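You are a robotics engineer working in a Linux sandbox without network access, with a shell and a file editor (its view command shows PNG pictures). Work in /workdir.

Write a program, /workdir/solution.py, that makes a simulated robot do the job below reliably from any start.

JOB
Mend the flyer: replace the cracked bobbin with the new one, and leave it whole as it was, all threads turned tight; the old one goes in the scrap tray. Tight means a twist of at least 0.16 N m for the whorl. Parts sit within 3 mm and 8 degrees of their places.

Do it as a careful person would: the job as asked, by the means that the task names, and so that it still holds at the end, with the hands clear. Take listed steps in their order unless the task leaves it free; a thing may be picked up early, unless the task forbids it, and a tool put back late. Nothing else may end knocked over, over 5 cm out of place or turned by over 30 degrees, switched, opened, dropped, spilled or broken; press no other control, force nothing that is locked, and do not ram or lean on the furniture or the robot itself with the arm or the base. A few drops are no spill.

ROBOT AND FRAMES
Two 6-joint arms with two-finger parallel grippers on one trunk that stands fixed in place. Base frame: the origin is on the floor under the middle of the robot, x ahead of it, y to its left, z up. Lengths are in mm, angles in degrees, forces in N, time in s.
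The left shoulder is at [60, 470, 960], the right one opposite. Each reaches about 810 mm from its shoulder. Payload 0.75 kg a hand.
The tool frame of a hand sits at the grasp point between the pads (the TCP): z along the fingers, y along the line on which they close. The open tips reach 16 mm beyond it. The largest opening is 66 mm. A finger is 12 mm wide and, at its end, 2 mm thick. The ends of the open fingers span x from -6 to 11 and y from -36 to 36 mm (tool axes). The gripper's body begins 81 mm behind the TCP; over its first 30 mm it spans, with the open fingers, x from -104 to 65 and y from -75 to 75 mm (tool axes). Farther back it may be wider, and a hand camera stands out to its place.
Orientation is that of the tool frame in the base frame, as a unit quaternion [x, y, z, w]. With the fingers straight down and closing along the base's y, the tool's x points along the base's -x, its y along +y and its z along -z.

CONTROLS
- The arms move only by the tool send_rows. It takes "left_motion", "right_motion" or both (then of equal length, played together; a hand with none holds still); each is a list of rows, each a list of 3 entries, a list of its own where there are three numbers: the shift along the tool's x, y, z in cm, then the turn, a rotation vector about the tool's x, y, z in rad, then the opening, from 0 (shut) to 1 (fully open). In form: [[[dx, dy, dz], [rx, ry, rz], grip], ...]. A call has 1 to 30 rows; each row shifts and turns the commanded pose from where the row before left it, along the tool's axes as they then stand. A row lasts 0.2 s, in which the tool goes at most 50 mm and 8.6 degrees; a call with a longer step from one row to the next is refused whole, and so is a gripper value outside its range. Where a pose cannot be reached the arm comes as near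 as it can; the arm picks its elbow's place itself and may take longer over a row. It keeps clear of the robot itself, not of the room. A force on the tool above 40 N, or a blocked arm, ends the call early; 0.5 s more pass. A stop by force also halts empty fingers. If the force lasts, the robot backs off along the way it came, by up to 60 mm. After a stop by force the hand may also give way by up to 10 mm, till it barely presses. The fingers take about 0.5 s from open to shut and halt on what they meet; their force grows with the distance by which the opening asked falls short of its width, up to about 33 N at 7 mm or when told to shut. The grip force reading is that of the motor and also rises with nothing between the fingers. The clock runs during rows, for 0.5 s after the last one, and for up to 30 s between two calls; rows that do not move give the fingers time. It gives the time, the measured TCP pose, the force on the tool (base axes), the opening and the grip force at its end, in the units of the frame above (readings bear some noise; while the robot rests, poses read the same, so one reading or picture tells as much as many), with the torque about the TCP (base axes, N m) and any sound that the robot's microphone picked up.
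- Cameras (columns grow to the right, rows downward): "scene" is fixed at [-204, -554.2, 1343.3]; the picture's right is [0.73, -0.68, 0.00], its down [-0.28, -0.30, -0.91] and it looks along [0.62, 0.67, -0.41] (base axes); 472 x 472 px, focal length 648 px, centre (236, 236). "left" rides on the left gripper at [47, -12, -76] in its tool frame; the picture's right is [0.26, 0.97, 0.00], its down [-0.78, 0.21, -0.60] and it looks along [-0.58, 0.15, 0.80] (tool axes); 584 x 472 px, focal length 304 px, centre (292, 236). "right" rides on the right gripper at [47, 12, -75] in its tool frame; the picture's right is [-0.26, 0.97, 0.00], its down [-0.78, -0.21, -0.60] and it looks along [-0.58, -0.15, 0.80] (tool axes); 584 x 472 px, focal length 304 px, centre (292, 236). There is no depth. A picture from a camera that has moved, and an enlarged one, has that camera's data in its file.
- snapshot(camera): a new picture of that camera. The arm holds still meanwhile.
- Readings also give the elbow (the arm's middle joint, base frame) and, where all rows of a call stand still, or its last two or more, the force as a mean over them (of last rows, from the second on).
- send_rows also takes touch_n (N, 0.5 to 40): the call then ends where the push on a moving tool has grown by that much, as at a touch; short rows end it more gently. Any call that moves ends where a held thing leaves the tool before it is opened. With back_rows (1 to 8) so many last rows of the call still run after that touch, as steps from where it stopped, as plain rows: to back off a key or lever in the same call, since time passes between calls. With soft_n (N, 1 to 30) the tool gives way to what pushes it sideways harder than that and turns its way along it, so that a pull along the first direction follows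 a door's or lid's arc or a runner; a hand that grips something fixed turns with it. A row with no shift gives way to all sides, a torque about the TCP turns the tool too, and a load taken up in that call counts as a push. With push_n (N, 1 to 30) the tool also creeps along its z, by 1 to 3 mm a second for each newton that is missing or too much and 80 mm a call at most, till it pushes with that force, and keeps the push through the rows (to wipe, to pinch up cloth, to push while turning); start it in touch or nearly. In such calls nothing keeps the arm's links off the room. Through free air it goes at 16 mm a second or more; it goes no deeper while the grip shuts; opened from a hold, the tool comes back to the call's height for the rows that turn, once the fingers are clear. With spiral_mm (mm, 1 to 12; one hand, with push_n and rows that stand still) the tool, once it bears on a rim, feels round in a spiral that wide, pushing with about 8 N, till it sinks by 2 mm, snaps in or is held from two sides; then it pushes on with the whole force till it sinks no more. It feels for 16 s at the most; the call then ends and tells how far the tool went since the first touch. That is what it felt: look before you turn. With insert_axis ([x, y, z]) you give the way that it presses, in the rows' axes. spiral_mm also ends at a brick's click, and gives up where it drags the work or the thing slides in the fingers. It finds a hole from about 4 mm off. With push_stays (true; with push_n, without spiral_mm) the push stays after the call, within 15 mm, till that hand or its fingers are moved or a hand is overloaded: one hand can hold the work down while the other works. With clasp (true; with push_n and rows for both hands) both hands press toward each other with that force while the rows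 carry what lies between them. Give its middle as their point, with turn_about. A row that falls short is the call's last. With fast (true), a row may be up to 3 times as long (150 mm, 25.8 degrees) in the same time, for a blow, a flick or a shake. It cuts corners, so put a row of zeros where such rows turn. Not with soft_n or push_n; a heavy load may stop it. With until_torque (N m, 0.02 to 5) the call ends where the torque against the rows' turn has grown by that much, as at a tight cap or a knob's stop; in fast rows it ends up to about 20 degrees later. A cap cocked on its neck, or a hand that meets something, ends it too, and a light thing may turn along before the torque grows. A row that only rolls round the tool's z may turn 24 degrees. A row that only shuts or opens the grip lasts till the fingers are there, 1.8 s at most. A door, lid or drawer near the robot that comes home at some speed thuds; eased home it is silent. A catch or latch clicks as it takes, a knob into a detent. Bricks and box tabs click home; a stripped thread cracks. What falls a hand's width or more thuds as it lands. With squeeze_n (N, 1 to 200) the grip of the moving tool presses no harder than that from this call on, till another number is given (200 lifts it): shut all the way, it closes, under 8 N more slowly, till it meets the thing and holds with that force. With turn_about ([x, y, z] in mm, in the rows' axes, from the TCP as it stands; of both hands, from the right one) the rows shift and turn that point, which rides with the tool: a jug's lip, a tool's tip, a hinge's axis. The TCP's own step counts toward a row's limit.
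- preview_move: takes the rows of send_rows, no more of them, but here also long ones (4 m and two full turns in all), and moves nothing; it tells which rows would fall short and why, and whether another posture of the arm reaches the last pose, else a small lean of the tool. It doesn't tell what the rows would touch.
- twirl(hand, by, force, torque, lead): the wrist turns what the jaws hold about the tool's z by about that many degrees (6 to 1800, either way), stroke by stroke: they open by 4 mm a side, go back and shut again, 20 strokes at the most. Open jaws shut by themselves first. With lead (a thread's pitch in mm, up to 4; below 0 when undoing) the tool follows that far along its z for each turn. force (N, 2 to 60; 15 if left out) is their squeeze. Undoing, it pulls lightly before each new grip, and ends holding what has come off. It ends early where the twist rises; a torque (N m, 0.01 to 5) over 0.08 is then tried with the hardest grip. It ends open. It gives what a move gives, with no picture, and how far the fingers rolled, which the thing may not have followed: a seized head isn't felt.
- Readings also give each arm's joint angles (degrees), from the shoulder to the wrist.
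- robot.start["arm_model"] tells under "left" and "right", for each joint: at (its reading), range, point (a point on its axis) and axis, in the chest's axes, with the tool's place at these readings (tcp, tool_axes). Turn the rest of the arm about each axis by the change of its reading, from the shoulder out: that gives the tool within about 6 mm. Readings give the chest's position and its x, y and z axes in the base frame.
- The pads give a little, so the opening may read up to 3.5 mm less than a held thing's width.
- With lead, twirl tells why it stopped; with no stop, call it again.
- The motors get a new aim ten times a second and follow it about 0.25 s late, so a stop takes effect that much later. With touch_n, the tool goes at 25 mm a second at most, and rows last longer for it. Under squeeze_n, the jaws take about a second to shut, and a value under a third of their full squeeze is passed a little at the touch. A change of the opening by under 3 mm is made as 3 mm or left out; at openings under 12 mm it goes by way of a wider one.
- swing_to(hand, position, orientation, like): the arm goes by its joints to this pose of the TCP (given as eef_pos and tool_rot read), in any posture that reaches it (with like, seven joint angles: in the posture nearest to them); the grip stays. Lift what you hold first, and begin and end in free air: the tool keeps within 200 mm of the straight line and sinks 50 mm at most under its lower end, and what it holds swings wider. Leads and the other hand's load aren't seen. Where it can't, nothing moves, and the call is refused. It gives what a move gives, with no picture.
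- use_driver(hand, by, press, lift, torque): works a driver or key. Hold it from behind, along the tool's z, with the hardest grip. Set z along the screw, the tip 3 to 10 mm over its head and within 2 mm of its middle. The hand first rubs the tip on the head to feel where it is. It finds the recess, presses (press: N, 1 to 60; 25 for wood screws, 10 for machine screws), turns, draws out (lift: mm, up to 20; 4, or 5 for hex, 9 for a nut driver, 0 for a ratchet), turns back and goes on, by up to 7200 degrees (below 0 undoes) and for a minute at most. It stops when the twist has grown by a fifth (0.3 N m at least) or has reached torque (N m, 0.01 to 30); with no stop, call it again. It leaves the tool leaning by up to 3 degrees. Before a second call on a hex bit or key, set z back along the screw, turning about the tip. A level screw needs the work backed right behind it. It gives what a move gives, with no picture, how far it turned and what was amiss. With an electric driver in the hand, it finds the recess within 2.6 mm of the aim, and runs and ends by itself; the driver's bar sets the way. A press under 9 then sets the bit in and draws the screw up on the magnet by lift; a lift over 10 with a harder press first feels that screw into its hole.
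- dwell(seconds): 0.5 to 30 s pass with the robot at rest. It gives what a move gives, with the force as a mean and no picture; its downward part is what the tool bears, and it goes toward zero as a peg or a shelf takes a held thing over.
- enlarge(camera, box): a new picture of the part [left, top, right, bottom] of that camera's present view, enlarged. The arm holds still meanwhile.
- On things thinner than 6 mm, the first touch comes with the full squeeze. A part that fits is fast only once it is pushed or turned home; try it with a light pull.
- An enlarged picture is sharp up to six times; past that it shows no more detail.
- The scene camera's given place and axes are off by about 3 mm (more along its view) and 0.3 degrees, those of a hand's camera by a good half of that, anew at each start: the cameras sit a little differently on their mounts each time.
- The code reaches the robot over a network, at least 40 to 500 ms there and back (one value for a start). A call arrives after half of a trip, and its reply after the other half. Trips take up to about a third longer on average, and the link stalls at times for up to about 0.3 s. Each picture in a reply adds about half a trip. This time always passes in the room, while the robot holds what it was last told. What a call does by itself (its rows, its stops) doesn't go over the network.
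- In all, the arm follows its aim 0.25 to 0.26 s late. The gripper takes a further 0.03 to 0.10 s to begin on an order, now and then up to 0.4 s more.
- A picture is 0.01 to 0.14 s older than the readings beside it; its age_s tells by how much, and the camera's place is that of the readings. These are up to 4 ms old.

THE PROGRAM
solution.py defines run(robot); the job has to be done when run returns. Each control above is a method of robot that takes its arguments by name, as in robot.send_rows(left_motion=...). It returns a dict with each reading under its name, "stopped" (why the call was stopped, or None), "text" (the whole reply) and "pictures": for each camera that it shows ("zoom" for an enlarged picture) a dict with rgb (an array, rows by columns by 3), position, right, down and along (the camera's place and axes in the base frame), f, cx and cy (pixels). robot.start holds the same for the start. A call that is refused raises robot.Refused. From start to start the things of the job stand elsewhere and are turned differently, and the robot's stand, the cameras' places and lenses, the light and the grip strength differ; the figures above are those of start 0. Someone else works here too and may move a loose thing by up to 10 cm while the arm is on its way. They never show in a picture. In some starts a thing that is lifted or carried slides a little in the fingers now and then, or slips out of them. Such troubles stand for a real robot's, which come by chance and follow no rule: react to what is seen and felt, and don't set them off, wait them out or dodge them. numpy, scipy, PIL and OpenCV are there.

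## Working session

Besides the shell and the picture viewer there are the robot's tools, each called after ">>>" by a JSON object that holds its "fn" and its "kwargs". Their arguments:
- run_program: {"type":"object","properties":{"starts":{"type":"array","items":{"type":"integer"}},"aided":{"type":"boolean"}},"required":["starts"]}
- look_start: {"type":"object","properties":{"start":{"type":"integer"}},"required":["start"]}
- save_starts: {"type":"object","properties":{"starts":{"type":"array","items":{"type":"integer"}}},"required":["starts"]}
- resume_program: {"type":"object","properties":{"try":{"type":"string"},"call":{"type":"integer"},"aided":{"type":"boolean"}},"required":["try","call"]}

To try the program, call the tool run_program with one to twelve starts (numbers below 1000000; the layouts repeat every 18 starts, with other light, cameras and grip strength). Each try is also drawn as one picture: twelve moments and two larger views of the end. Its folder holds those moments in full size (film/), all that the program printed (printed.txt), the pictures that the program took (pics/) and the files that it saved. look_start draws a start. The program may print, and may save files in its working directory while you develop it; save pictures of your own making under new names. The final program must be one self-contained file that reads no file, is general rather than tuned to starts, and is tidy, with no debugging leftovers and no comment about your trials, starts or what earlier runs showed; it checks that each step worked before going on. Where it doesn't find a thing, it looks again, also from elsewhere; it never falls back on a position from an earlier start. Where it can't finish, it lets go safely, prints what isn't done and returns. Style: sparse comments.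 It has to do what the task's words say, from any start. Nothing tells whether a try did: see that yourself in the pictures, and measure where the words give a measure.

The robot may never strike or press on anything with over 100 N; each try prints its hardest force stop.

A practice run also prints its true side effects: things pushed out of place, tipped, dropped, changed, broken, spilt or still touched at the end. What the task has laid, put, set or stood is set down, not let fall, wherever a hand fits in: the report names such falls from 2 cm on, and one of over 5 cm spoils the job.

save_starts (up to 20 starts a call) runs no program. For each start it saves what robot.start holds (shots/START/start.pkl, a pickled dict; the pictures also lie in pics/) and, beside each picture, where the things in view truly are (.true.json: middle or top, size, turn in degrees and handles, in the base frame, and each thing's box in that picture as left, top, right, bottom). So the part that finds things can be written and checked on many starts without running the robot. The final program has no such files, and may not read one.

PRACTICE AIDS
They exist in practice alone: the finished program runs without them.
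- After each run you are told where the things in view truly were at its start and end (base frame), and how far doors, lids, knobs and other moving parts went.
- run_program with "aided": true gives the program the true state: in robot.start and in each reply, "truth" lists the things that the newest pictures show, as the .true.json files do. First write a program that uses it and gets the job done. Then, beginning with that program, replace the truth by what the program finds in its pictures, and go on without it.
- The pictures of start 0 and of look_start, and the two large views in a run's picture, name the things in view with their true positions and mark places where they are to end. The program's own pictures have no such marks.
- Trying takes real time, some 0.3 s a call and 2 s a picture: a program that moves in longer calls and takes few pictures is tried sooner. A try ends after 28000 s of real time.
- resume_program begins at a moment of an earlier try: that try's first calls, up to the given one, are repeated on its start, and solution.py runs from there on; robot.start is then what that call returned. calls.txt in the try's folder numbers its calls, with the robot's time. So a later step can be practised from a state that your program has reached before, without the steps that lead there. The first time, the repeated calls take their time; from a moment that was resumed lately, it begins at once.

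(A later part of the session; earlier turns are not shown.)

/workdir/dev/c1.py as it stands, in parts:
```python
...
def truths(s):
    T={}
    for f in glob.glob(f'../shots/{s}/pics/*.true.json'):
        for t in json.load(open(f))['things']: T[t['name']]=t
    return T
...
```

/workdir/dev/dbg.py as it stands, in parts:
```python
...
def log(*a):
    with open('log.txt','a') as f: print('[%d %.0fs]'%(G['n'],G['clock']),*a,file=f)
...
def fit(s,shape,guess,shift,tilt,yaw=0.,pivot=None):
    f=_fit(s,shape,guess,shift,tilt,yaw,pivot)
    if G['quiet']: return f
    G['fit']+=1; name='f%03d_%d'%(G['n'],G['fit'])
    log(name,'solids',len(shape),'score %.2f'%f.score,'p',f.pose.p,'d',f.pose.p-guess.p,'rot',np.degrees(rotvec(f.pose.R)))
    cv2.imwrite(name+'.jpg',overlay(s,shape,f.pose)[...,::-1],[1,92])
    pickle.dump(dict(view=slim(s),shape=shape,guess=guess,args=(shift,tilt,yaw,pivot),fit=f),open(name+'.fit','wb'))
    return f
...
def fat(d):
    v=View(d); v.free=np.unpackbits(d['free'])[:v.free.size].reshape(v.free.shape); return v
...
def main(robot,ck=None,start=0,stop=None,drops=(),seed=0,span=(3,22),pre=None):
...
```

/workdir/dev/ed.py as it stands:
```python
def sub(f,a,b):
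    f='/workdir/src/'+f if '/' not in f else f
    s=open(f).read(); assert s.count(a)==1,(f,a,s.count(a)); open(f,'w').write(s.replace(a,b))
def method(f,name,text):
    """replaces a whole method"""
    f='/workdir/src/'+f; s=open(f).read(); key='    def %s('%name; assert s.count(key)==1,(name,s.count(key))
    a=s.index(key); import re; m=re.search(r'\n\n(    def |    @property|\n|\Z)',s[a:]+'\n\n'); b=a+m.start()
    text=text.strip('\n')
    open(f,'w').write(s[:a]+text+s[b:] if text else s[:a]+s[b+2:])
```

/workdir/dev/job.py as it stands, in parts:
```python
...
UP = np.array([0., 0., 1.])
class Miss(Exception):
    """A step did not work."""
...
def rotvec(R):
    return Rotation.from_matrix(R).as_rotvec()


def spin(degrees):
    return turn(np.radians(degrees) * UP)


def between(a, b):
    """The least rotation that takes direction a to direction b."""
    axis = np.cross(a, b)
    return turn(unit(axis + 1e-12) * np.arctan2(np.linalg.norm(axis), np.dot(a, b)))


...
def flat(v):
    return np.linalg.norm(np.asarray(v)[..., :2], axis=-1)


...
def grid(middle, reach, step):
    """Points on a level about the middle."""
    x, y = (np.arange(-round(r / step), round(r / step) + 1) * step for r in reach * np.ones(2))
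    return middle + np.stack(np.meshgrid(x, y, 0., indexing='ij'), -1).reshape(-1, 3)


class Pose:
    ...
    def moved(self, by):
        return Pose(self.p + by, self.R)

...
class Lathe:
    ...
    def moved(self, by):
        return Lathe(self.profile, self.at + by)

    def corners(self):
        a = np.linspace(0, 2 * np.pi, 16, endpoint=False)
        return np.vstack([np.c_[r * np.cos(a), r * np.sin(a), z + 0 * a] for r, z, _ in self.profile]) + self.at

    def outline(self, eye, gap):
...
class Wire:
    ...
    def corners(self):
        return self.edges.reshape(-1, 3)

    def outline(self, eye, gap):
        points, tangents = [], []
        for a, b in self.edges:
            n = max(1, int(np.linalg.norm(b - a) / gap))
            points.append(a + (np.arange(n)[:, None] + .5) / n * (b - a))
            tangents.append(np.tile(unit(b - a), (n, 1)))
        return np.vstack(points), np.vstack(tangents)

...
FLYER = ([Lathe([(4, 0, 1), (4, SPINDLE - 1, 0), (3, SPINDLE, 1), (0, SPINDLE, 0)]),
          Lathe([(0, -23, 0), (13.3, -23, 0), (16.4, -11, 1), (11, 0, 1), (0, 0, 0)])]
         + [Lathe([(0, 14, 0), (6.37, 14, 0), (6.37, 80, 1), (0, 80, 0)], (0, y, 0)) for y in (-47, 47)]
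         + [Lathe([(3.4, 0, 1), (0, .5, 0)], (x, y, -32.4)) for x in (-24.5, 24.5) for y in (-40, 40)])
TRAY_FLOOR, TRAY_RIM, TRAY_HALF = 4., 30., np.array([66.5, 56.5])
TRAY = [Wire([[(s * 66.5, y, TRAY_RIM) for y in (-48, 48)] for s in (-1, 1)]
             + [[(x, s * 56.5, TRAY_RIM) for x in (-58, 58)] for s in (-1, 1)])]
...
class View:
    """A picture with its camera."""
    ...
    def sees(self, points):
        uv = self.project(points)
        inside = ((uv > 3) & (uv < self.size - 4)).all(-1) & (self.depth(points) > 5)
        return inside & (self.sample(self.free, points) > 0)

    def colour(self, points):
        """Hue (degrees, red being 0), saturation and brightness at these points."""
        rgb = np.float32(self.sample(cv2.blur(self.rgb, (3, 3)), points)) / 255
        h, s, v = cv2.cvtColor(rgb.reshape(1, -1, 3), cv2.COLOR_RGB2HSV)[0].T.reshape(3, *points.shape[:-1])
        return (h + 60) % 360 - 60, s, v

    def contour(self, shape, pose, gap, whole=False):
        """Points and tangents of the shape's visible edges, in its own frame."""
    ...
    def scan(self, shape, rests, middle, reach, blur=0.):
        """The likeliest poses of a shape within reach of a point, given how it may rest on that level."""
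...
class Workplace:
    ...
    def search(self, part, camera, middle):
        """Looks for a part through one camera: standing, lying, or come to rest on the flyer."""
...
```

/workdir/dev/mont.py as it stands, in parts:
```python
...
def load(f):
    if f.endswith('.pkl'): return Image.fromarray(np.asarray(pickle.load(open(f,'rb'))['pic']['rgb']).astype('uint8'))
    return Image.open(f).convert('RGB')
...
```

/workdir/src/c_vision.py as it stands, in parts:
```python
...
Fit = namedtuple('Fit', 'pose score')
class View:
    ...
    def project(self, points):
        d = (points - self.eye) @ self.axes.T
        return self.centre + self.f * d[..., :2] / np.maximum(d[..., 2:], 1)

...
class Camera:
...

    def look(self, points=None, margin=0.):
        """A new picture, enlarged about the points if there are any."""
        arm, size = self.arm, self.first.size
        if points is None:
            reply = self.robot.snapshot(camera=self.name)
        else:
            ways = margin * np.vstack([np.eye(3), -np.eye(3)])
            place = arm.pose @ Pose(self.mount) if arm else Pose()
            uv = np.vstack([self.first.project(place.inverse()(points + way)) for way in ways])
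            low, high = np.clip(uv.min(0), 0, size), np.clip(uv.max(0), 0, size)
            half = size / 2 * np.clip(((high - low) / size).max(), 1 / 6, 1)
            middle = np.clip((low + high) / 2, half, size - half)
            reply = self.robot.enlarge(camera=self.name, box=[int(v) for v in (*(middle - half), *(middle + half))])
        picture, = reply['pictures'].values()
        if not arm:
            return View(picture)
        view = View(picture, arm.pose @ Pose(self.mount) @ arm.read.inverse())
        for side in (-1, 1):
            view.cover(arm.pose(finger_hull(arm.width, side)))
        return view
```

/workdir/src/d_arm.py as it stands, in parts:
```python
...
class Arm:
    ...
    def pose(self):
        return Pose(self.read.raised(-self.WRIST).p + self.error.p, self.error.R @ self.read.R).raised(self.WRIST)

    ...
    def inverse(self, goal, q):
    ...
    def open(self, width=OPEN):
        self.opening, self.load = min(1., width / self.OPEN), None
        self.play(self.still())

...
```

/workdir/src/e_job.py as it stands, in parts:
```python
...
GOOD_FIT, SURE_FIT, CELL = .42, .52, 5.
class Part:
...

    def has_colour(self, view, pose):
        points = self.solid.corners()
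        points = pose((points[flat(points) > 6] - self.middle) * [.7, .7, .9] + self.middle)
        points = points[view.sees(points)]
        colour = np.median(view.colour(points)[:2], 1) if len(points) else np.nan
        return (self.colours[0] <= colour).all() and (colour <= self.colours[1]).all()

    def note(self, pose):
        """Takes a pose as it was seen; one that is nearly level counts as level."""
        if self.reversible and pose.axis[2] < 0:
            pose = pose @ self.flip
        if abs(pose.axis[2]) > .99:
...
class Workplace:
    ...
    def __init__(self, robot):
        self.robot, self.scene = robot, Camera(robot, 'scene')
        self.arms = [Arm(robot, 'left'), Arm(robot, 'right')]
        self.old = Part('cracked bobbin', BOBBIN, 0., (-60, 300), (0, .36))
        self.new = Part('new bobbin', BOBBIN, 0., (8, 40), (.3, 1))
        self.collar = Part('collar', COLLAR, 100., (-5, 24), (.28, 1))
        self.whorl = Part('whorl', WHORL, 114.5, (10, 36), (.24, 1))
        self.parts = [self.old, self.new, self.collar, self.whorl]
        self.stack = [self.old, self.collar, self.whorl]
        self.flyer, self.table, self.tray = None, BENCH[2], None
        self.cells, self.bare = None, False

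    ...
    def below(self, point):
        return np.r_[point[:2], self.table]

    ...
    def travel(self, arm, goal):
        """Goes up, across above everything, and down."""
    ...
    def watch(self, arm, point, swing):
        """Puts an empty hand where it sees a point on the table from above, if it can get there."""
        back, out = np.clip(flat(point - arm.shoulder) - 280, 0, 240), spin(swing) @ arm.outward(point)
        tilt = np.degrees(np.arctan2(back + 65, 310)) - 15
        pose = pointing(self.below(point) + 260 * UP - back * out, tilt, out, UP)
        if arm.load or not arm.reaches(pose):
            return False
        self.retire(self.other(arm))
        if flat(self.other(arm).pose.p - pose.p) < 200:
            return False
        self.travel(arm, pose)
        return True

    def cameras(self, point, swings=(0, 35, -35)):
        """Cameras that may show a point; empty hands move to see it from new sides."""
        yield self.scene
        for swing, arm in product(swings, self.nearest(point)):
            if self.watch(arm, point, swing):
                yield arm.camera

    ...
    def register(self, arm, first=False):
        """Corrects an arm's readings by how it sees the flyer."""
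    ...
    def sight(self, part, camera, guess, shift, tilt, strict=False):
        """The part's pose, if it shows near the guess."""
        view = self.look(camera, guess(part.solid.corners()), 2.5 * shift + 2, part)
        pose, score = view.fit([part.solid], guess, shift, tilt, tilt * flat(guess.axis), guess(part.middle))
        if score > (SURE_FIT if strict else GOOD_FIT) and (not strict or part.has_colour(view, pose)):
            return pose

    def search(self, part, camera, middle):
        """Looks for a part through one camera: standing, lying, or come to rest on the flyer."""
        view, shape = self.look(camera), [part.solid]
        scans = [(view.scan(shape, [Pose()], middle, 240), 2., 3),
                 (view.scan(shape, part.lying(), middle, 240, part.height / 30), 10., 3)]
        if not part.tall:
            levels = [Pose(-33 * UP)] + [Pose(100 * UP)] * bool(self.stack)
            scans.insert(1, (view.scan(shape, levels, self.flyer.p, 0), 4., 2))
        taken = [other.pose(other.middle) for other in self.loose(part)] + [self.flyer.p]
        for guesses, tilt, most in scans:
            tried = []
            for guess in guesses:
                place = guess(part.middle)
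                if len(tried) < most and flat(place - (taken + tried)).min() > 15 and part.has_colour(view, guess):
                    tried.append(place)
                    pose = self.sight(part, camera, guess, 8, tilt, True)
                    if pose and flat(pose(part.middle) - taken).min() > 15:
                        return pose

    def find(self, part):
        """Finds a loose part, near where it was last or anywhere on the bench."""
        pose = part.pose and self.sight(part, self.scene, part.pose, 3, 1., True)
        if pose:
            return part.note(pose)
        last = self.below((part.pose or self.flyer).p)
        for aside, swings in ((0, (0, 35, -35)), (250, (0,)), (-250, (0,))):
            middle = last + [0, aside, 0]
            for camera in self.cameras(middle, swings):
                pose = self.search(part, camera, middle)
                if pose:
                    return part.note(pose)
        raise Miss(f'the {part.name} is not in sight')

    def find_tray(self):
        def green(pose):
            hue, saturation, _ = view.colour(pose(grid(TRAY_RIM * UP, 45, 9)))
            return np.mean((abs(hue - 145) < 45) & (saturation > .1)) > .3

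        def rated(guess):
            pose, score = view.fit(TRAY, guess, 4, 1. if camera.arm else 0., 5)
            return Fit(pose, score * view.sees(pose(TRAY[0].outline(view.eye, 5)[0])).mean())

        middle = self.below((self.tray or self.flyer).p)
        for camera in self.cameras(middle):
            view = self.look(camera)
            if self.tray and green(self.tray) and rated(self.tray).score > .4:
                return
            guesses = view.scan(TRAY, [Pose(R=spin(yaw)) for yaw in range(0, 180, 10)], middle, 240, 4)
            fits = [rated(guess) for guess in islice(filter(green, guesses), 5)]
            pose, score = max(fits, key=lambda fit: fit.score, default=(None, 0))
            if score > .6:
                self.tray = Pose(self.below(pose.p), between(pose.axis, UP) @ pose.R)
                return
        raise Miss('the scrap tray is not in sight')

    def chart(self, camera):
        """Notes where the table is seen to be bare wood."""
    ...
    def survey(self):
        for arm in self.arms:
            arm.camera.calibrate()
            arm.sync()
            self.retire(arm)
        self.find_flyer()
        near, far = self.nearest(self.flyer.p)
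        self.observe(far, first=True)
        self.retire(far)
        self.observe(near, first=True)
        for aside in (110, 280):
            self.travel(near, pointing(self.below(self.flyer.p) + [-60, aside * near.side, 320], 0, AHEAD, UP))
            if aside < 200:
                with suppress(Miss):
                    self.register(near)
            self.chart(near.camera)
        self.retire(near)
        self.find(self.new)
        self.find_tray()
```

```bash
cd /workdir/dev; cat > col2.py <<'EOF'
from dbg import *
import glob,json,re,collections
S=collections.defaultdict(list)
def pts(solid):
    h=solid.profile[:,1].max(); m=h/2*UP
    p=solid.corners(); return (p[flat(p)>6]-m)*[.7,.7,.9]+m
def stat(name,v,solid,pose,tag):
    p=pose(pts(solid)); p=p[v.sees(p)]
    if len(p)<20: return
    h,s,val=v.colour(p); top=s>=np.percentile(s,50)
    S[name].append((np.median(h),np.median(s),np.median(h[top]),np.percentile(s,75),np.percentile(s,90),tag))
for d in glob.glob('../runs/04[01]_*')+glob.glob('../runs/03[0-2]_*'):
    step=0; fnew=False
    for line in open(d+'/log.txt'):
        m=re.search(r'==== STEP (\d)',line)
        if m: step=int(m[1])
        if '> find new' in line: fnew=True
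        if '< find' in line or '! find' in line: fnew=False
        m=re.search(r'(f\d+_\d+) solids 1 score (\S+)',line)
        if m and float(m[2])>.55:
            f=pickle.load(open(f'{d}/{m[1]}.fit','rb')); so=f['shape'][0]
            if not isinstance(so,Lathe): continue
            H=so.profile[:,1].max()
            name={14:'collar',20:'whorl'}.get(round(H)) or ('old' if step==3 and not fnew else 'new')
            stat(name,fat(f['view']),so,f['fit'].pose,d[8:]+'/'+m[1])
for name,L in S.items():
    A=np.array([x[:5] for x in L]); print(name,len(A))
    for k,lab in enumerate(['hue50','sat50','huetop','sat75','sat90']): print('   ',lab,np.percentile(A[:,k],[0,1,5,50,95,99,100]), L[A[:,k].argmin()][5], L[A[:,k].argmax()][5])
EOF
python3 col2.py
```

```text
new 462
    hue50 [11.59 13.61 17.18 22.96 29.76 41.48 45.  ] 032_start3/f157_52 031_start13/f395_184
    sat50 [0.04 0.14 0.26 0.63 0.81 0.89 0.93] 031_start13/f454_209 040_start103/f127_36
    huetop [12.63 14.91 15.85 21.53 28.61 39.78 44.39] 040_start103/f127_36 031_start13/f395_184
    sat75 [0.14 0.23 0.6  0.8  0.89 0.91 0.94] 031_start13/f399_185 040_start103/f127_36
    sat90 [0.26 0.33 0.8  0.87 0.92 0.94 0.95] 031_start13/f399_185 030_start13/f130_40
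whorl 298
    hue50 [14.57 16.7  17.74 23.15 27.64 30.01 30.53] 041_start114/f071_19 040_start107/f274_82
    sat50 [0.22 0.26 0.34 0.5  0.66 0.7  0.77] 041_start110/f075_28 032_start3/f081_27
    huetop [16.61 17.13 18.4  23.32 27.7  28.82 29.73] 040_start106/f203_72 030_start13/f065_14
    sat75 [0.34 0.36 0.48 0.6  0.73 0.77 0.84] 041_start110/f082_29 041_start117/f284_77
    sat90 [0.41 0.44 0.54 0.66 0.78 0.81 0.87] 041_start110/f082_29 041_start117/f284_77
collar 338
    hue50 [ 2.93  4.38  7.5  11.6  18.63 33.88 35.78] 041_start114/f086_23 031_start14/f125_48
    sat50 [0.06 0.37 0.41 0.55 0.71 0.79 0.81] 031_start14/f125_48 031_start4/f327_123
    huetop [ 5.11  6.17  7.2  11.09 17.88 32.96 34.02] 041_start114/f089_25 031_start13/f505_230
    sat75 [0.11 0.41 0.46 0.64 0.81 0.84 0.86] 031_start14/f125_48 030_start13/f090_23
    sat90 [0.19 0.49 0.53 0.72 0.86 0.89 0.91] 031_start14/f125_48 030_start13/f090_23
old 106
    hue50 [ 21.82  22.55  24.    37.33 170.   190.   190.  ] 041_start113/f118_33 041_start110/f127_44
    sat50 [0.03 0.03 0.04 0.11 0.33 0.55 0.6 ] 030_start13/f118_37 032_start10/f187_73
    huetop [ 22.5   24.04  25.3   32.82  48.66  87.08 197.14] 041_start113/f112_32 031_start4/f169_55
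    sat75 [0.06 0.06 0.09 0.28 0.58 0.6  0.64] 041_start112/f117_33 032_start10/f187_73
    sat90 [0.12 0.12 0.15 0.45 0.69 0.75 0.75] 040_start101/f114_33 031_start14/f166_61
```

```bash
cd /workdir/dev; cat c1.py | head -30; cat > tray2.py <<'EOF'
from c1 import *
import glob
def ev(s):
    st=pickle.load(open(f'../shots/{s}/start.pkl','rb')); T=truths(s)
    v=View(st['pictures']['scene']); fl=Pose(np.array(T['cracked bobbin']['centre'])-[0,0,50],spin(90)); tray=np.r_[fl.p[:2]+[-15,-165],780]
    shape=FLYER+[BOBBIN,COLLAR.moved(100*UP),WHORL.moved(114.5*UP)]
    fl=v.fit(shape,fl,5,0,3).pose; table=fl.p[2]-58
    out=[]
    for cover in (0,1):
        v=View(st['pictures']['scene'])
        if cover:
            for solid in shape: v.cover(fl(solid.corners()))
        def green(pose):
            hue, saturation, _ = v.colour(pose(grid(TRAY_RIM * UP, 45, 9)))
            return np.mean((abs(hue - 145) < 45) & (saturation > .1)) > .3
        guesses = v.scan(TRAY, [Pose(R=spin(yaw)) for yaw in range(0, 180, 10)], np.r_[fl.p[:2],table], 240, 4)
        R=[]
        for g in islice(filter(green,guesses),8):
            pose,score=v.fit(TRAY,g,4,0,5); seen=v.sees(pose(TRAY[0].outline(v.eye, 5)[0])).mean()
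            ok=flat(pose.p-tray)<14 and abs((np.degrees(rotvec(pose.R)[2]))%180-90)<4
            R.append((ok,score,seen))
        out.append('good %.2f/%.2f bad %.2f/%.2f'%(*max([r[1:] for r in R if r[0]],default=(0,0)),*max([r[1:] for r in R if not r[0]],default=(0,0))))
    print(s,s%18,np.round(v.eye),' | '.join(out),flush=True)
for s in [107,111]+list(range(118,156)): ev(s)
EOF
time python3 tray2.py
```

```text
from dbg import *
import json,glob
G['quiet']=True
def truths(s):
    T={}
    for f in glob.glob(f'../shots/{s}/pics/*.true.json'):
        for t in json.load(open(f))['things']: T[t['name']]=t
    return T
if __name__=='__main__':
  rng=np.random.default_rng(0)
  for s in range(36):
    d=pickle.load(open(f'../shots/{s}/start.pkl','rb')); T=truths(s); v=View(d['pictures']['scene'])
    hsv=cv2.cvtColor(np.float32(v.rgb)/255,cv2.COLOR_RGB2HSV); hsv[...,0]=(hsv[...,0]+60)%360-60
    F=np.array(T['cracked bobbin']['centre']); out=[]
    for name,c,sp in(('new',T['new bobbin']['centre']+np.array([0,0,45]),(10,10,2)),('core',T['new bobbin']['centre'],(2,2,10)),('whorl',T['whorl']['centre'],(7,7,3)),('collar',F+[0,0,55],(3,3,1)),('tray',F+[-15,-165,-95],(20,20,3)),('table',F+[50,0,-108],(70,170,0))):
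        x=v.sample(hsv,np.array(c)+rng.normal(size=(300,3))*sp); out.append('%s %4.0f %.2f %.2f'%(name,*np.median(x,0)))
    print(s,' | '.join(out))
107 17 [ 233. 1168. 1230.] good 0.00/0.00 bad 0.60/1.00 | good 0.85/0.37 bad 0.83/0.32
111 3 [-251.  519. 1263.] good 0.92/1.00 bad 0.72/1.00 | good 0.92/1.00 bad 0.72/1.00
118 10 [ 631.  718. 1155.] good 0.68/1.00 bad 0.62/1.00 | good 0.84/0.33 bad 0.75/0.40
119 11 [ 877.  770. 1372.] good 0.70/1.00 bad 0.61/1.00 | good 0.92/0.45 bad 0.86/0.42
120 12 [ 603. -671. 1290.] good 0.81/1.00 bad 0.60/1.00 | good 0.81/1.00 bad 0.60/1.00
121 13 [ 788.  832. 1198.] good 0.67/1.00 bad 0.54/1.00 | good 0.91/0.38 bad 0.95/0.33
122 14 [ 760. -542. 1148.] good 0.92/1.00 bad 0.71/1.00 | good 0.92/1.00 bad 0.71/1.00
123 15 [ 605. -703. 1136.] good 0.91/1.00 bad 0.64/1.00 | good 0.91/1.00 bad 0.64/1.00
124 16 [ 257.  747. 1269.] good 0.69/1.00 bad 0.62/1.00 | good 0.91/0.40 bad 0.86/0.40
125 17 [  79. -848. 1354.] good 0.91/1.00 bad 0.64/1.00 | good 0.91/1.00 bad 0.64/1.00
126 0 [-210. -582. 1278.] good 0.88/1.00 bad 0.67/1.00 | good 0.88/1.00 bad 0.67/1.00
127 1 [ 664. -635. 1280.] good 0.90/1.00 bad 0.67/1.00 | good 0.90/1.00 bad 0.67/1.00
128 2 [  77. -859. 1272.] good 0.81/1.00 bad 0.66/1.00 | good 0.81/1.00 bad 0.66/1.00
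129 3 [ 392. -725. 1171.] good 0.88/1.00 bad 0.60/1.00 | good 0.88/1.00 bad 0.60/1.00
130 4 [ 793. -816. 1315.] good 0.86/1.00 bad 0.66/1.00 | good 0.86/1.00 bad 0.66/1.00
131 5 [ 590. -987. 1332.] good 0.80/1.00 bad 0.68/1.00 | good 0.80/1.00 bad 0.68/1.00
132 6 [ 113. -678. 1142.] good 0.94/1.00 bad 0.58/1.00 | good 0.94/1.00 bad 0.58/1.00
133 7 [  92.  772. 1186.] good 0.61/1.00 bad 0.56/1.00 | good 0.79/0.57 bad 0.67/0.57
134 8 [  28. -877. 1196.] good 0.81/1.00 bad 0.65/1.00 | good 0.81/1.00 bad 0.65/1.00
135 9 [ 946. -850. 1404.] good 0.89/1.00 bad 0.69/1.00 | good 0.89/1.00 bad 0.69/1.00
136 10 [ 624. -605. 1158.] good 0.91/1.00 bad 0.65/1.00 | good 0.91/1.00 bad 0.65/1.00
137 11 [-376. -422. 1180.] good 0.91/1.00 bad 0.64/1.00 | good 0.91/1.00 bad 0.64/1.00
138 12 [  88.  701. 1249.] good 0.85/1.00 bad 0.58/1.00 | good 0.94/0.61 bad 0.68/0.61
139 13 [ 480. -826. 1219.] good 0.82/1.00 bad 0.65/1.00 | good 0.82/1.00 bad 0.65/1.00
140 14 [ 688. -896. 1175.] good 0.86/1.00 bad 0.65/1.00 | good 0.86/1.00 bad 0.65/1.00
141 15 [ 739. -641. 1150.] good 0.88/1.00 bad 0.67/1.00 | good 0.88/1.00 bad 0.67/1.00
142 16 [ 398. -722. 1238.] good 0.90/1.00 bad 0.71/1.00 | good 0.90/1.00 bad 0.71/1.00
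143 17 [ 795. -797. 1335.] good 0.84/1.00 bad 0.65/1.00 | good 0.84/1.00 bad 0.65/1.00
144 0 [ 244.  752. 1278.] good 0.61/1.00 bad 0.55/1.00 | good 0.00/0.00 bad 0.42/0.57
145 1 [ 656. -648. 1253.] good 0.87/1.00 bad 0.70/1.00 | good 0.87/1.00 bad 0.70/1.00
146 2 [ 947.  591. 1166.] good 0.72/1.00 bad 0.55/1.00 | good 0.75/0.87 bad 0.56/0.93
147 3 [ 276.  823. 1245.] good 0.00/0.00 bad 0.57/1.00 | good 0.00/0.00 bad 0.82/0.33
148 4 [ 732. -868. 1165.] good 0.78/1.00 bad 0.69/1.00 | good 0.78/1.00 bad 0.69/1.00
149 5 [ 835. -737. 1320.] good 0.84/1.00 bad 0.73/1.00 | good 0.84/1.00 bad 0.73/1.00
150 6 [  621. -1046.  1237.] good 0.84/1.00 bad 0.63/1.00 | good 0.84/1.00 bad 0.63/1.00
151 7 [ 956.  425. 1254.] good 0.84/1.00 bad 0.51/1.00 | good 0.86/0.96 bad 0.51/1.00
152 8 [ 535. -912. 1201.] good 0.89/1.00 bad 0.64/1.00 | good 0.89/1.00 bad 0.60/1.00
153 9 [ 158. -716. 1266.] good 0.88/1.00 bad 0.60/1.00 | good 0.88/1.00 bad 0.60/1.00
154 10 [ 796. -785. 1319.] good 0.94/1.00 bad 0.72/1.00 | good 0.94/1.00 bad 0.72/1.00
155 11 [  123. -1172.  1330.] good 0.76/1.00 bad 0.68/1.00 | good 0.76/1.00 bad 0.68/1.00
real	2m55.415s
user	2m50.289s
sys	0m5.291s
```

```bash
cd /workdir; cat > /tmp/e.py <<'EOF'
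import sys; sys.path.insert(0,'dev')
from ed import *
method('e_job.py','find_tray','''    def find_tray(self):
        """Takes a clear sight of the tray's whole rim; a partial one only confirms that it has not moved."""
        def green(pose):
            hue, saturation, _ = view.colour(pose(grid(TRAY_RIM * UP, 45, 9)))
            return np.mean((abs(hue - 145) < 45) & (saturation > .1)) > .3

        def rated(guess):
            pose, score = view.fit(TRAY, guess, 4, 1. if camera.arm else 0., 5)
            return Fit(pose, score * view.sees(pose(TRAY[0].outline(view.eye, 5)[0])).mean())

        middle = self.below(self.tray.p if self.tray else self.flyer.p + [0, -150, 0])
        for camera in self.cameras(middle):
            view = self.look(camera)
            guesses = view.scan(TRAY, [Pose(R=spin(yaw)) for yaw in range(0, 180, 10)], middle, 320, 4)
            fits = [rated(guess) for guess in islice(filter(green, guesses), 5)]
            pose, score = max(fits, key=lambda fit: fit.score, default=(None, 0))
            if self.tray and green(self.tray) and rated(self.tray).score > max(.35, score - .12):
                return
            if score > .77:
                self.tray = Pose(self.below(pose.p), between(pose.axis, UP) @ pose.R)
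                return
        raise Miss('the scrap tray is not in sight')
''')
sub('f_job.py','''            self.find_tray()
            if flat''','''            with suppress(Miss):
                self.find_tray()
            if flat''')
sub('f_job.py','''                self.find(self.new)
''','''                with suppress(Miss):
                    self.find(self.new)
''')
method('e_job.py','has_colour','''    def has_colour(self, view, pose):
        """Whether the part's colour shows there; glare pales some of it."""
        points = self.solid.corners()
        points = pose((points[flat(points) > 6] - self.middle) * [.7, .7, .9] + self.middle)
        points = points[view.sees(points)]
        if not len(points):
            return False
        hue, saturation, _ = view.colour(points)
        colour = np.median(hue), np.percentile(saturation, 80)
        return (self.colours[0] <= colour).all() and (colour <= self.colours[1]).all()
''')
sub('e_job.py','''(-60, 300), (0, .36))''','''(-60, 300), (0, .65))''')
sub('e_job.py','''(8, 40), (.3, 1))''','''(8, 40), (.45, 1))''')
sub('e_job.py','''(-5, 24), (.28, 1))''','''(-5, 24), (.33, 1))''')
sub('e_job.py','''(10, 36), (.24, 1))''','''(10, 36), (.3, 1))''')
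method('e_job.py','sight','''    def sight(self, part, camera, guess, shift, tilt, least=GOOD_FIT):
        """The part's pose, if it shows near the guess."""
        view = self.look(camera, guess(part.solid.corners()), 2.5 * shift + 2, part)
        pose, score = view.fit([part.solid], guess, shift, tilt, tilt * flat(guess.axis), guess(part.middle))
        return pose if score > least else None
''')
sub('e_job.py','''                    pose = self.sight(part, camera, guess, 8, tilt, True)
                    if pose and flat(pose(part.middle) - taken).min() > 15:''','''                    pose = self.sight(part, camera, guess, 8, tilt, SURE_FIT)
                    if pose and flat(pose(part.middle) - taken).min() > 15 and part.has_colour(view, pose):''')
sub('e_job.py','''part.pose, 3, 1., True)''','''part.pose, 3, 1., SURE_FIT)''')
sub('e_job.py','''        self.travel(arm, pose)
        return True
''','''        self.travel(arm, pose)
        if self.flyer and arm.camera.shows(self.flyer(corners(FLYER))):
            with suppress(Miss):
                self.register(arm)
        return True
''')
sub('c_vision.py','''    def look(self, points=None, margin=0.):
        """A new picture, enlarged about the points if there are any."""
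        arm, size = self.arm, self.first.size
''','''    def local(self, points):
        """The points as against the camera's first view."""
        return (self.arm.pose @ Pose(self.mount)).inverse()(points) if self.arm else points

    def shows(self, points):
        return self.first.sees(self.local(points)).mean() > .7

    def look(self, points=None, margin=0.):
        """A new picture, enlarged about the points if there are any."""
        arm, size = self.arm, self.first.size
''')
sub('c_vision.py','''            place = arm.pose @ Pose(self.mount) if arm else Pose()
            uv = np.vstack([self.first.project(place.inverse()(points + way)) for way in ways])
''','''            uv = np.vstack([self.first.project(self.local(points + way)) for way in ways])
''')
EOF
python3 /tmp/e.py && python3 dev/build.py; cat > solution.py <<'EOF'
import sys; sys.path.insert(0,'/workdir/dev')
import dbg
def run(robot):
    dbg.main(robot,stop=1)
EOF
```

```text
(no output)
```

>>> {"fn": "run_program", "kwargs": {"starts": [107,111,118,119,121,133,144,147,155], "aided": true}}

```text
start 107: the program ran to its end; ended at 50 s after 28 calls; force stops 0; side effects: none; picture: runs/044_start107/film.png
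truly, at the start (base frame, mm): new bobbin middle [543.0, 204.0, 830.0], turned 151.0 degrees; leather collar middle [430.0, 160.0, 945.0], turned -90.0 degrees; whorl middle [430.0, 160.0, 963.0], turned -90.0 degrees; cracked bobbin middle [430.0, 160.0, 888.0], turned -90.0 degrees; scrap tray inside top [415.0, -5.0, 784.0], turned -90.0 degrees; scrap tray middle [415.0, -5.0, 795.0], turned -90.0 degrees; cake of yarn middle [480.0, -185.0, 807.0], turned -90.0 degrees; cake of yarn middle [440.0, -305.0, 807.0], turned -90.0 degrees; yarn winder crank middle [650.0, -65.0, 882.0], turned to 0.0 degrees (shut 0.0, open 360.0); woven place mat middle [510.0, 474.0, 781.0], its own corners [[661.0, 418.0, 781.0], [660.0, 420.0, 783.0], [363.0, 422.0, 783.0], [361.0, 421.0, 781.0]], 52% lying open
truly, at the end (base frame, mm): new bobbin middle [543.0, 204.0, 830.0], turned 151.0 degrees; leather collar middle [430.0, 160.0, 945.0], turned -90.0 degrees; whorl middle [430.0, 160.0, 963.0], turned -90.0 degrees; cracked bobbin middle [430.0, 160.0, 888.0], turned -90.0 degrees; scrap tray inside top [415.0, -5.0, 784.0], turned -90.0 degrees
truly, parts that move: yarn winder crank turns from 0 (shut) to 360 (open) degrees: 0 at the start, 0 to 0 on the way, 0 at the end; fifth handwork table drawer slides from 0 (shut) to 340 (open) mm: 0 at the start, 0 to 0 on the way, 0 at the end
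DONE

start 111: the program ran to its end; ended at 46 s after 24 calls; force stops 0; side effects: none; picture: runs/044_start111/film.png
truly, at the start (base frame, mm): new bobbin middle [514.0, 252.0, 830.0], turned 18.0 degrees; leather collar middle [430.0, 60.0, 945.0], turned -90.0 degrees; whorl middle [430.0, 60.0, 963.0], turned -90.0 degrees; cracked bobbin middle [430.0, 60.0, 888.0], turned -90.0 degrees; scrap tray inside top [415.0, -105.0, 784.0], turned -90.0 degrees; scrap tray middle [415.0, -105.0, 795.0], turned -90.0 degrees; cake of yarn middle [480.0, -285.0, 807.0], turned -90.0 degrees
truly, at the end (base frame, mm): new bobbin middle [514.0, 252.0, 830.0], turned 18.0 degrees; leather collar middle [430.0, 60.0, 945.0], turned -90.0 degrees; whorl middle [430.0, 60.0, 963.0], turned -90.0 degrees; cracked bobbin middle [430.0, 60.0, 888.0], turned -90.0 degrees; scrap tray inside top [415.0, -105.0, 784.0], turned -90.0 degrees
truly, parts that move: yarn winder crank turns from 0 (shut) to 360 (open) degrees: 0 at the start, 0 to 0 on the way, 0 at the end; fifth handwork table drawer slides from 0 (shut) to 340 (open) mm: 0 at the start, 0 to 0 on the way, 0 at the end; fourth handwork table drawer slides from 0 (shut) to 340 (open) mm: 0 at the start, 0 to 0 on the way, 0 at the end
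DONE

start 118: the program ran to its end; ended at 50 s after 28 calls; force stops 0; side effects: none; picture: runs/044_start118/film.png
truly, at the start (base frame, mm): new bobbin middle [539.0, 173.0, 830.0], turned 106.0 degrees; leather collar middle [430.0, 160.0, 945.0], turned -90.0 degrees; whorl middle [430.0, 160.0, 963.0], turned -90.0 degrees; cracked bobbin middle [430.0, 160.0, 888.0], turned -90.0 degrees; scrap tray inside top [415.0, -5.0, 784.0], turned -90.0 degrees; cake of yarn middle [440.0, -305.0, 807.0], turned -90.0 degrees
truly, at the end (base frame, mm): new bobbin middle [539.0, 173.0, 830.0], turned 106.0 degrees; leather collar middle [430.0, 160.0, 945.0], turned -90.0 degrees; whorl middle [430.0, 160.0, 963.0], turned -90.0 degrees; cracked bobbin middle [430.0, 160.0, 888.0], turned -90.0 degrees; scrap tray inside top [415.0, -5.0, 784.0], turned -90.0 degrees
truly, parts that move: yarn winder crank turns from 0 (shut) to 360 (open) degrees: 0 at the start, 0 to 0 on the way, 0 at the end; fourth handwork table drawer slides from 0 (shut) to 340 (open) mm: 0 at the start, 0 to 0 on the way, 0 at the end
DONE

start 119: the program ran to its end; ended at 47 s after 31 calls; force stops 0; side effects: none; picture: runs/044_start119/film.png
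truly, at the start (base frame, mm): new bobbin middle [554.0, -11.0, 830.0], turned 122.0 degrees; leather collar middle [430.0, -90.0, 945.0], turned -90.0 degrees; whorl middle [430.0, -90.0, 963.0], turned -90.0 degrees; cracked bobbin middle [430.0, -90.0, 888.0], turned -90.0 degrees; scrap tray inside top [415.0, -255.0, 784.0], turned -90.0 degrees; scrap tray middle [415.0, -255.0, 795.0], turned -90.0 degrees; rag shuttle middle [370.0, 680.0, 787.0], turned -90.0 degrees; woven place mat middle [510.0, 224.0, 781.0], its own corners [[661.0, 168.0, 781.0], [660.0, 170.0, 783.0], [363.0, 172.0, 783.0], [361.0, 171.0, 781.0]], 52% lying open; cake of yarn middle [480.0, -435.0, 807.0], turned -90.0 degrees
truly, at the end (base frame, mm): new bobbin middle [554.0, -11.0, 830.0], turned 122.0 degrees; leather collar middle [430.0, -90.0, 945.0], turned -90.0 degrees; whorl middle [430.0, -90.0, 963.0], turned -90.0 degrees; cracked bobbin middle [430.0, -90.0, 888.0], turned -90.0 degrees; scrap tray inside top [415.0, -255.0, 784.0], turned -90.0 degrees
truly, parts that move: fourth handwork table drawer slides from 0 (shut) to 340 (open) mm: 0 at the start, 0 to 0 on the way, 0 at the end; yarn winder crank turns from 0 (shut) to 360 (open) degrees: 0 at the start, 0 to 0 on the way, 0 at the end; fifth handwork table drawer slides from 0 (shut) to 340 (open) mm: 0 at the start, 0 to 0 on the way, 0 at the end
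DONE

start 121: the program ran to its end; ended at 61 s after 31 calls; force stops 0; side effects: none; picture: runs/044_start121/film.png
truly, at the start (base frame, mm): new bobbin middle [395.0, -6.0, 830.0], turned 129.0 degrees; leather collar middle [430.0, -90.0, 945.0], turned -90.0 degrees; whorl middle [430.0, -90.0, 963.0], turned -90.0 degrees; cracked bobbin middle [430.0, -90.0, 888.0], turned -90.0 degrees; scrap tray inside top [415.0, -255.0, 784.0], turned -90.0 degrees; cake of yarn middle [480.0, -435.0, 807.0], turned -90.0 degrees; scrap tray middle [415.0, -255.0, 795.0], turned -90.0 degrees; yarn winder crank middle [650.0, -315.0, 882.0], turned to 0.0 degrees (shut 0.0, open 360.0); cake of yarn middle [440.0, -555.0, 807.0], turned -90.0 degrees; rag shuttle middle [370.0, 680.0, 787.0], turned -90.0 degrees; woven place mat middle [510.0, 224.0, 781.0], its own corners [[661.0, 168.0, 781.0], [660.0, 170.0, 783.0], [363.0, 172.0, 783.0], [361.0, 171.0, 781.0]], 52% lying open
truly, at the end (base frame, mm): new bobbin middle [395.0, -6.0, 830.0], turned 129.0 degrees; leather collar middle [430.0, -90.0, 945.0], turned -90.0 degrees; whorl middle [430.0, -90.0, 963.0], turned -90.0 degrees; cracked bobbin middle [430.0, -90.0, 888.0], turned -90.0 degrees; scrap tray inside top [415.0, -255.0, 784.0], turned -90.0 degrees
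truly, parts that move: yarn winder crank turns from 0 (shut) to 360 (open) degrees: 0 at the start, 0 to 0 on the way, 0 at the end
DONE

start 133: the program ran to its end; ended at 63 s after 28 calls; force stops 0; side effects: none; picture: runs/044_start133/film.png
truly, at the start (base frame, mm): new bobbin middle [398.0, 182.0, 830.0], turned -9.0 degrees; leather collar middle [430.0, 60.0, 945.0], turned -90.0 degrees; whorl middle [430.0, 60.0, 963.0], turned -90.0 degrees; cracked bobbin middle [430.0, 60.0, 888.0], turned -90.0 degrees; scrap tray inside top [415.0, -105.0, 784.0], turned -90.0 degrees; scrap tray middle [415.0, -105.0, 795.0], turned -90.0 degrees; cake of yarn middle [480.0, -285.0, 807.0], turned -90.0 degrees; yarn winder crank middle [650.0, -165.0, 882.0], turned to 0.0 degrees (shut 0.0, open 360.0)
truly, at the end (base frame, mm): new bobbin middle [398.0, 182.0, 830.0], turned -9.0 degrees; leather collar middle [430.0, 60.0, 945.0], turned -90.0 degrees; whorl middle [430.0, 60.0, 963.0], turned -90.0 degrees; cracked bobbin middle [430.0, 60.0, 888.0], turned -90.0 degrees; scrap tray inside top [415.0, -105.0, 784.0], turned -90.0 degrees; cake of yarn middle [440.0, -405.0, 807.0], turned -90.0 degrees
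truly, parts that move: yarn winder crank turns from 0 (shut) to 360 (open) degrees: 0 at the start, 0 to 0 on the way, 0 at the end; fifth handwork table drawer slides from 0 (shut) to 340 (open) mm: 0 at the start, 0 to 0 on the way, 0 at the end; fourth handwork table drawer slides from 0 (shut) to 340 (open) mm: 0 at the start, 0 to 0 on the way, 0 at the end
DONE

start 144: the program ran to its end; ended at 56 s after 28 calls; force stops 0; side effects: none; picture: runs/044_start144/film.png
truly, at the start (base frame, mm): new bobbin middle [338.0, 13.0, 830.0], turned 169.0 degrees; leather collar middle [430.0, 60.0, 945.0], turned -90.0 degrees; whorl middle [430.0, 60.0, 963.0], turned -90.0 degrees; cracked bobbin middle [430.0, 60.0, 888.0], turned -90.0 degrees; scrap tray inside top [415.0, -105.0, 784.0], turned -90.0 degrees; scrap tray middle [415.0, -105.0, 795.0], turned -90.0 degrees; cake of yarn middle [480.0, -285.0, 807.0], turned -90.0 degrees; woven place mat middle [510.0, 374.0, 781.0], its own corners [[661.0, 318.0, 781.0], [660.0, 320.0, 783.0], [363.0, 322.0, 783.0], [361.0, 321.0, 781.0]], 52% lying open
truly, at the end (base frame, mm): new bobbin middle [338.0, 13.0, 830.0], turned 169.0 degrees; leather collar middle [430.0, 60.0, 945.0], turned -90.0 degrees; whorl middle [430.0, 60.0, 963.0], turned -90.0 degrees; cracked bobbin middle [430.0, 60.0, 888.0], turned -90.0 degrees; scrap tray inside top [415.0, -105.0, 784.0], turned -90.0 degrees; cake of yarn middle [440.0, -405.0, 807.0], turned -90.0 degrees
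truly, parts that move: yarn winder crank turns from 0 (shut) to 360 (open) degrees: 0 at the start, 0 to 0 on the way, 0 at the end; fifth handwork table drawer slides from 0 (shut) to 340 (open) mm: 0 at the start, 0 to 0 on the way, 0 at the end; fourth handwork table drawer slides from 0 (shut) to 340 (open) mm: 0 at the start, 0 to 0 on the way, 0 at the end
DONE

start 147: the program ran to its end; ended at 57 s after 28 calls; force stops 0; side effects: none; picture: runs/044_start147/film.png
truly, at the start (base frame, mm): new bobbin middle [514.0, 252.0, 830.0], turned 18.0 degrees; leather collar middle [430.0, 60.0, 945.0], turned -90.0 degrees; whorl middle [430.0, 60.0, 963.0], turned -90.0 degrees; cracked bobbin middle [430.0, 60.0, 888.0], turned -90.0 degrees; scrap tray inside top [415.0, -105.0, 784.0], turned -90.0 degrees; scrap tray middle [415.0, -105.0, 795.0], turned -90.0 degrees; cake of yarn middle [480.0, -285.0, 807.0], turned -90.0 degrees; woven place mat middle [510.0, 374.0, 781.0], its own corners [[661.0, 318.0, 781.0], [660.0, 320.0, 783.0], [363.0, 322.0, 783.0], [361.0, 321.0, 781.0]], 52% lying open
truly, at the end (base frame, mm): new bobbin middle [514.0, 252.0, 830.0], turned 18.0 degrees; leather collar middle [430.0, 60.0, 945.0], turned -90.0 degrees; whorl middle [430.0, 60.0, 963.0], turned -90.0 degrees; cracked bobbin middle [430.0, 60.0, 888.0], turned -90.0 degrees; scrap tray inside top [415.0, -105.0, 784.0], turned -90.0 degrees
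truly, parts that move: yarn winder crank turns from 0 (shut) to 360 (open) degrees: 0 at the start, 0 to 0 on the way, 0 at the end; fifth handwork table drawer slides from 0 (shut) to 340 (open) mm: 0 at the start, 0 to 0 on the way, 0 at the end; fourth handwork table drawer slides from 0 (shut) to 340 (open) mm: 0 at the start, 0 to 0 on the way, 0 at the end
DONE

start 155: the program ran to its end; ended at 46 s after 24 calls; force stops 0; side effects: none; picture: runs/044_start155/film.png
truly, at the start (base frame, mm): new bobbin middle [554.0, -11.0, 830.0], turned 122.0 degrees; leather collar middle [430.0, -90.0, 945.0], turned -90.0 degrees; whorl middle [430.0, -90.0, 963.0], turned -90.0 degrees; cracked bobbin middle [430.0, -90.0, 888.0], turned -90.0 degrees; scrap tray inside top [415.0, -255.0, 784.0], turned -90.0 degrees; scrap tray middle [415.0, -255.0, 795.0], turned -90.0 degrees; cake of yarn middle [480.0, -435.0, 807.0], turned -90.0 degrees; woven place mat middle [510.0, 224.0, 781.0], its own corners [[661.0, 168.0, 781.0], [660.0, 170.0, 783.0], [363.0, 172.0, 783.0], [361.0, 171.0, 781.0]], 52% lying open
truly, at the end (base frame, mm): new bobbin middle [554.0, -11.0, 830.0], turned 122.0 degrees; leather collar middle [430.0, -90.0, 945.0], turned -90.0 degrees; whorl middle [430.0, -90.0, 963.0], turned -90.0 degrees; cracked bobbin middle [430.0, -90.0, 888.0], turned -90.0 degrees; scrap tray inside top [415.0, -255.0, 784.0], turned -90.0 degrees
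truly, parts that move: fourth handwork table drawer slides from 0 (shut) to 340 (open) mm: 0 at the start, 0 to 0 on the way, 0 at the end; yarn winder crank turns from 0 (shut) to 360 (open) degrees: 0 at the start, 0 to 0 on the way, 0 at the end; fifth handwork table drawer slides from 0 (shut) to 340 (open) mm: 0 at the start, 0 to 0 on the way, 0 at the end
DONE
```

```bash
cd /workdir; for d in runs/042_*; do echo == $d; sed -n '/> find new/,$p' $d/log.txt | grep -v "    ~ \|survey\|CHECK\|DONE" | cut -c1-110 | awk '/ f[0-9]/{printf "%s:%s ", $5,$7; next} {print}'; done
```

```text
== runs/042_*sed: can't read runs/042_*/log.txt: No such file or directory
```

```bash
cd /workdir; for d in runs/044_*; do echo == $d; sed -n '/> find new/,$p' $d/log.txt | grep -v "    ~ \|survey\|CHECK\|DONE\|> find" | cut -c1-110 | awk '/ f[0-9]/{printf "%s:%s ", $5,$7; next} {print}'; done
```

```text
== runs/044_start107
1:0.76 [21 32s] < find [543.74 205.14 828.78] [ 0. -0.  1.] ([543.0, 204.0, 830.0], 151.0, 0)
1:0.61 1:0.58 1:0.60 1:0.57 1:0.57 11:0.69 1:0.94 1:0.94 1:0.59 1:0.93 1:0.58 [25 42s] < find_tray [412.87  -1.53 778.93] yaw 90 ([415.0, -5.0, 795.0], -90.0, 0)
[25 42s] > let_go 
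== runs/044_start111
1:0.76 [21 36s] < find [514.59 256.02 831.14] [-0. -0.  1.] ([514.0, 252.0, 830.0], 18.0, 0)
1:0.92 1:0.90 1:0.90 1:0.70 1:0.63 [22 36s] < find_tray [415.27 -98.51 781.16] yaw 90 ([415.0, -105.0, 795.0], -90.0, 0)
[22 36s] > let_go 
== runs/044_start118
1:0.85 [21 34s] < find [544.37 174.18 828.74] [-0. -0.  1.] ([539.0, 173.0, 830.0], 106.0, 0)
1:0.51 1:0.50 1:0.68 1:0.63 1:0.52 11:0.76 1:0.92 1:0.94 1:0.92 1:0.62 1:0.62 [25 42s] < find_tray [422.25  -3.64 778.37] yaw 90 ([415.0, -5.0, 795.0], -90.0, 0)
[25 42s] > let_go 
== runs/044_start119
1:0.74 [21 30s] < find [550.22  -9.74 834.88] [0. 0. 1.] ([554.0, -11.0, 830.0], 122.0, 0)
1:0.72 1:0.44 1:0.50 1:0.50 1:0.46 11:0.00 11:0.14 11:0.13 11:0.05 1:0.92 1:0.48 1:0.93 1:0.63 1:0.44 [28 39s] < find_tray [ 406.11 -248.07  784.97] yaw 91 ([415.0, -255.0, 795.0], -90.0, 0)
[28 39s] > let_go 
== runs/044_start121
1:0.75 [21 38s] < find [391.67  -2.24 833.13] [ 0. -0.  1.] ([395.0, -6.0, 830.0], 129.0, 0)
1:0.68 1:0.48 1:0.48 1:0.44 1:0.37 11:0.00 11:0.09 11:0.11 11:0.13 1:0.97 1:0.97 1:0.61 1:0.63 1:0.62 [28 48s] < find_tray [ 405.76 -245.14  782.94] yaw 91 ([415.0, -255.0, 795.0], -90.0, 0)
[28 48s] > let_go 
== runs/044_start133
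1:0.80 [21 42s] < find [399.03 179.84 830.26] [ 0. -0.  1.] ([398.0, 182.0, 830.0], -9.0, 0)
1:0.63 1:0.51 1:0.60 1:0.48 1:0.54 11:0.77 1:0.95 1:0.78 1:0.94 1:0.82 1:0.95 [25 53s] < find_tray [ 416.46 -107.48  779.85] yaw 90 ([415.0, -105.0, 795.0], -90.0, 0)
[25 53s] > let_go 
== runs/044_start144
1:0.82 [21 38s] < find [337.88  11.15 835.26] [0. 0. 1.] ([338.0, 13.0, 830.0], 169.0, 0)
1:0.59 1:0.57 1:0.54 1:0.48 1:0.55 11:0.72 1:0.90 1:0.75 1:0.91 1:0.91 1:0.69 [25 47s] < find_tray [ 418.89 -106.09  784.73] yaw 91 ([415.0, -105.0, 795.0], -90.0, 0)
[25 47s] > let_go 
== runs/044_start147
1:0.81 [21 36s] < find [515.71 256.71 835.09] [ 0. -0.  1.] ([514.0, 252.0, 830.0], 18.0, 0)
1:0.56 1:0.59 1:0.56 1:0.59 1:0.46 11:0.66 1:0.97 1:0.54 1:0.66 1:0.96 1:0.75 [25 48s] < find_tray [ 420.13 -101.16  785.5 ] yaw 91 ([415.0, -105.0, 795.0], -90.0, 0)
[25 48s] > let_go 
== runs/044_start155
1:0.85 [21 36s] < find [548.63  -4.68 829.95] [ 0. -0.  1.] ([554.0, -11.0, 830.0], 122.0, 0)
1:0.78 1:0.57 1:0.78 1:0.65 1:0.77 [22 36s] < find_tray [ 409.32 -251.55  780.57] yaw 90 ([415.0, -255.0, 795.0], -90.0, 0)
[22 36s] > let_go 
```

```bash
cd /workdir/dev; cat > vis.py <<'EOF'
from dbg import *
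import glob,re,collections
S=collections.defaultdict(list)
for d in glob.glob('../runs/04[014]_*'):
    last=''
    for line in open(d+'/log.txt'):
        m=re.search(r'\] > (\w+)',line)
        if m: last=m[1]
        m=re.search(r'(f\d+_\d+) solids (\d+) score (\S+)',line)
        if m:
            f=pickle.load(open(f'{d}/{m[1]}.fit','rb')); v=fat(f['view']); so=f['shape'][0]
            if isinstance(so,Wire): continue
            kind='flyer' if int(m[2])>1 else {14:'collar',20:'whorl',100:'bobbin'}[round(so.profile[:,1].max())]
            a=len(v.contour(f['shape'],f['fit'].pose,2.)[0]); b=len(v.contour(f['shape'],f['fit'].pose,2.,True)[0])
            S[kind,last,float(m[3])>.42].append((a/b,float(m[3])))
for k in sorted(S):
    A=np.array(S[k]); print(k,len(A),'vis',np.percentile(A[:,0],[0,10,50]),'score',np.percentile(A[:,1],[0,10,50,100]))
EOF
python3 vis.py
```

```text
('bobbin', 'aimed', False) 1 vis [0.93 0.93 0.93] score [0.1 0.1 0.1 0.1]
('bobbin', 'aimed', True) 34 vis [0.6  0.63 0.74] score [0.58 0.65 0.76 0.84]
('bobbin', 'assist', True) 34 vis [1. 1. 1.] score [0.56 0.6  0.65 0.73]
('bobbin', 'find', False) 263 vis [0.44 0.81 1.  ] score [0.06 0.09 0.15 0.28]
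('bobbin', 'find', True) 76 vis [0.57 0.96 1.  ] score [0.43 0.6  0.81 0.86]
('bobbin', 'find_tray', True) 17 vis [0.46 0.46 0.53] score [0.55 0.62 0.78 0.83]
('bobbin', 'held', True) 112 vis [1. 1. 1.] score [0.47 0.56 0.62 0.75]
('bobbin', 'lift', False) 1 vis [0.53 0.53 0.53] score [0.14 0.14 0.14 0.14]
('bobbin', 'lift', True) 34 vis [0.39 0.42 0.54] score [0.56 0.62 0.74 0.86]
('bobbin', 'seated', True) 18 vis [0.59 0.63 0.73] score [0.64 0.66 0.73 0.79]
('bobbin', 'stand', True) 17 vis [0.69 0.69 0.74] score [0.6  0.65 0.76 0.81]
('collar', 'aimed', True) 53 vis [1. 1. 1.] score [0.65 0.7  0.77 0.84]
('collar', 'find', True) 18 vis [0.64 0.64 0.67] score [0.6  0.64 0.69 0.8 ]
('collar', 'held', True) 70 vis [0.65 0.65 0.68] score [0.47 0.59 0.7  0.85]
('collar', 'lift', True) 34 vis [0.64 0.65 0.67] score [0.63 0.66 0.74 0.83]
('collar', 'seated', False) 1 vis [1. 1. 1.] score [0.19 0.19 0.19 0.19]
('collar', 'seated', True) 17 vis [1. 1. 1.] score [0.51 0.57 0.62 0.7 ]
('collar', 'stand', True) 17 vis [1. 1. 1.] score [0.68 0.71 0.75 0.81]
('flyer', 'aimed', True) 87 vis [0.65 0.7  0.86] score [0.5  0.58 0.67 0.8 ]
('flyer', 'assist', True) 34 vis [0.95 0.96 1.  ] score [0.59 0.64 0.73 0.79]
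('flyer', 'close', True) 17 vis [1. 1. 1.] score [0.55 0.57 0.71 0.77]
('flyer', 'find_tray', False) 8 vis [0.01 0.01 0.32] score [0.   0.   0.1  0.14]
('flyer', 'find_tray', True) 5 vis [0.56 0.61 0.82] score [0.66 0.67 0.72 0.77]
('flyer', 'held', True) 126 vis [0.57 0.58 0.7 ] score [0.46 0.52 0.59 0.75]
('flyer', 'locate', False) 4 vis [1. 1. 1.] score [0.23 0.23 0.23 0.25]
('flyer', 'locate', True) 4 vis [0.96 0.97 1.  ] score [0.58 0.59 0.65 0.69]
('flyer', 'seated', False) 2 vis [0.93 0.93 0.94] score [0.39 0.39 0.4  0.41]
('flyer', 'seated', True) 55 vis [0.62 0.72 0.94] score [0.44 0.49 0.65 0.77]
('flyer', 'survey', True) 135 vis [0.51 0.77 1.  ] score [0.55 0.6  0.7  0.81]
('flyer', 'unscrew', True) 38 vis [0.95 0.96 0.98] score [0.44 0.53 0.64 0.78]
('whorl', 'aimed', True) 51 vis [0.95 0.99 1.  ] score [0.6  0.66 0.76 0.82]
('whorl', 'find', True) 17 vis [0.65 0.68 0.72] score [0.71 0.73 0.8  0.87]
('whorl', 'held', True) 56 vis [0.71 0.73 0.77] score [0.68 0.7  0.78 0.87]
('whorl', 'lift', True) 35 vis [0.67 0.7  0.75] score [0.7  0.73 0.8  0.89]
('whorl', 'seated', True) 18 vis [1. 1. 1.] score [0.68 0.77 0.8  0.83]
('whorl', 'stand', True) 17 vis [1. 1. 1.] score [0.64 0.7  0.75 0.84]
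```

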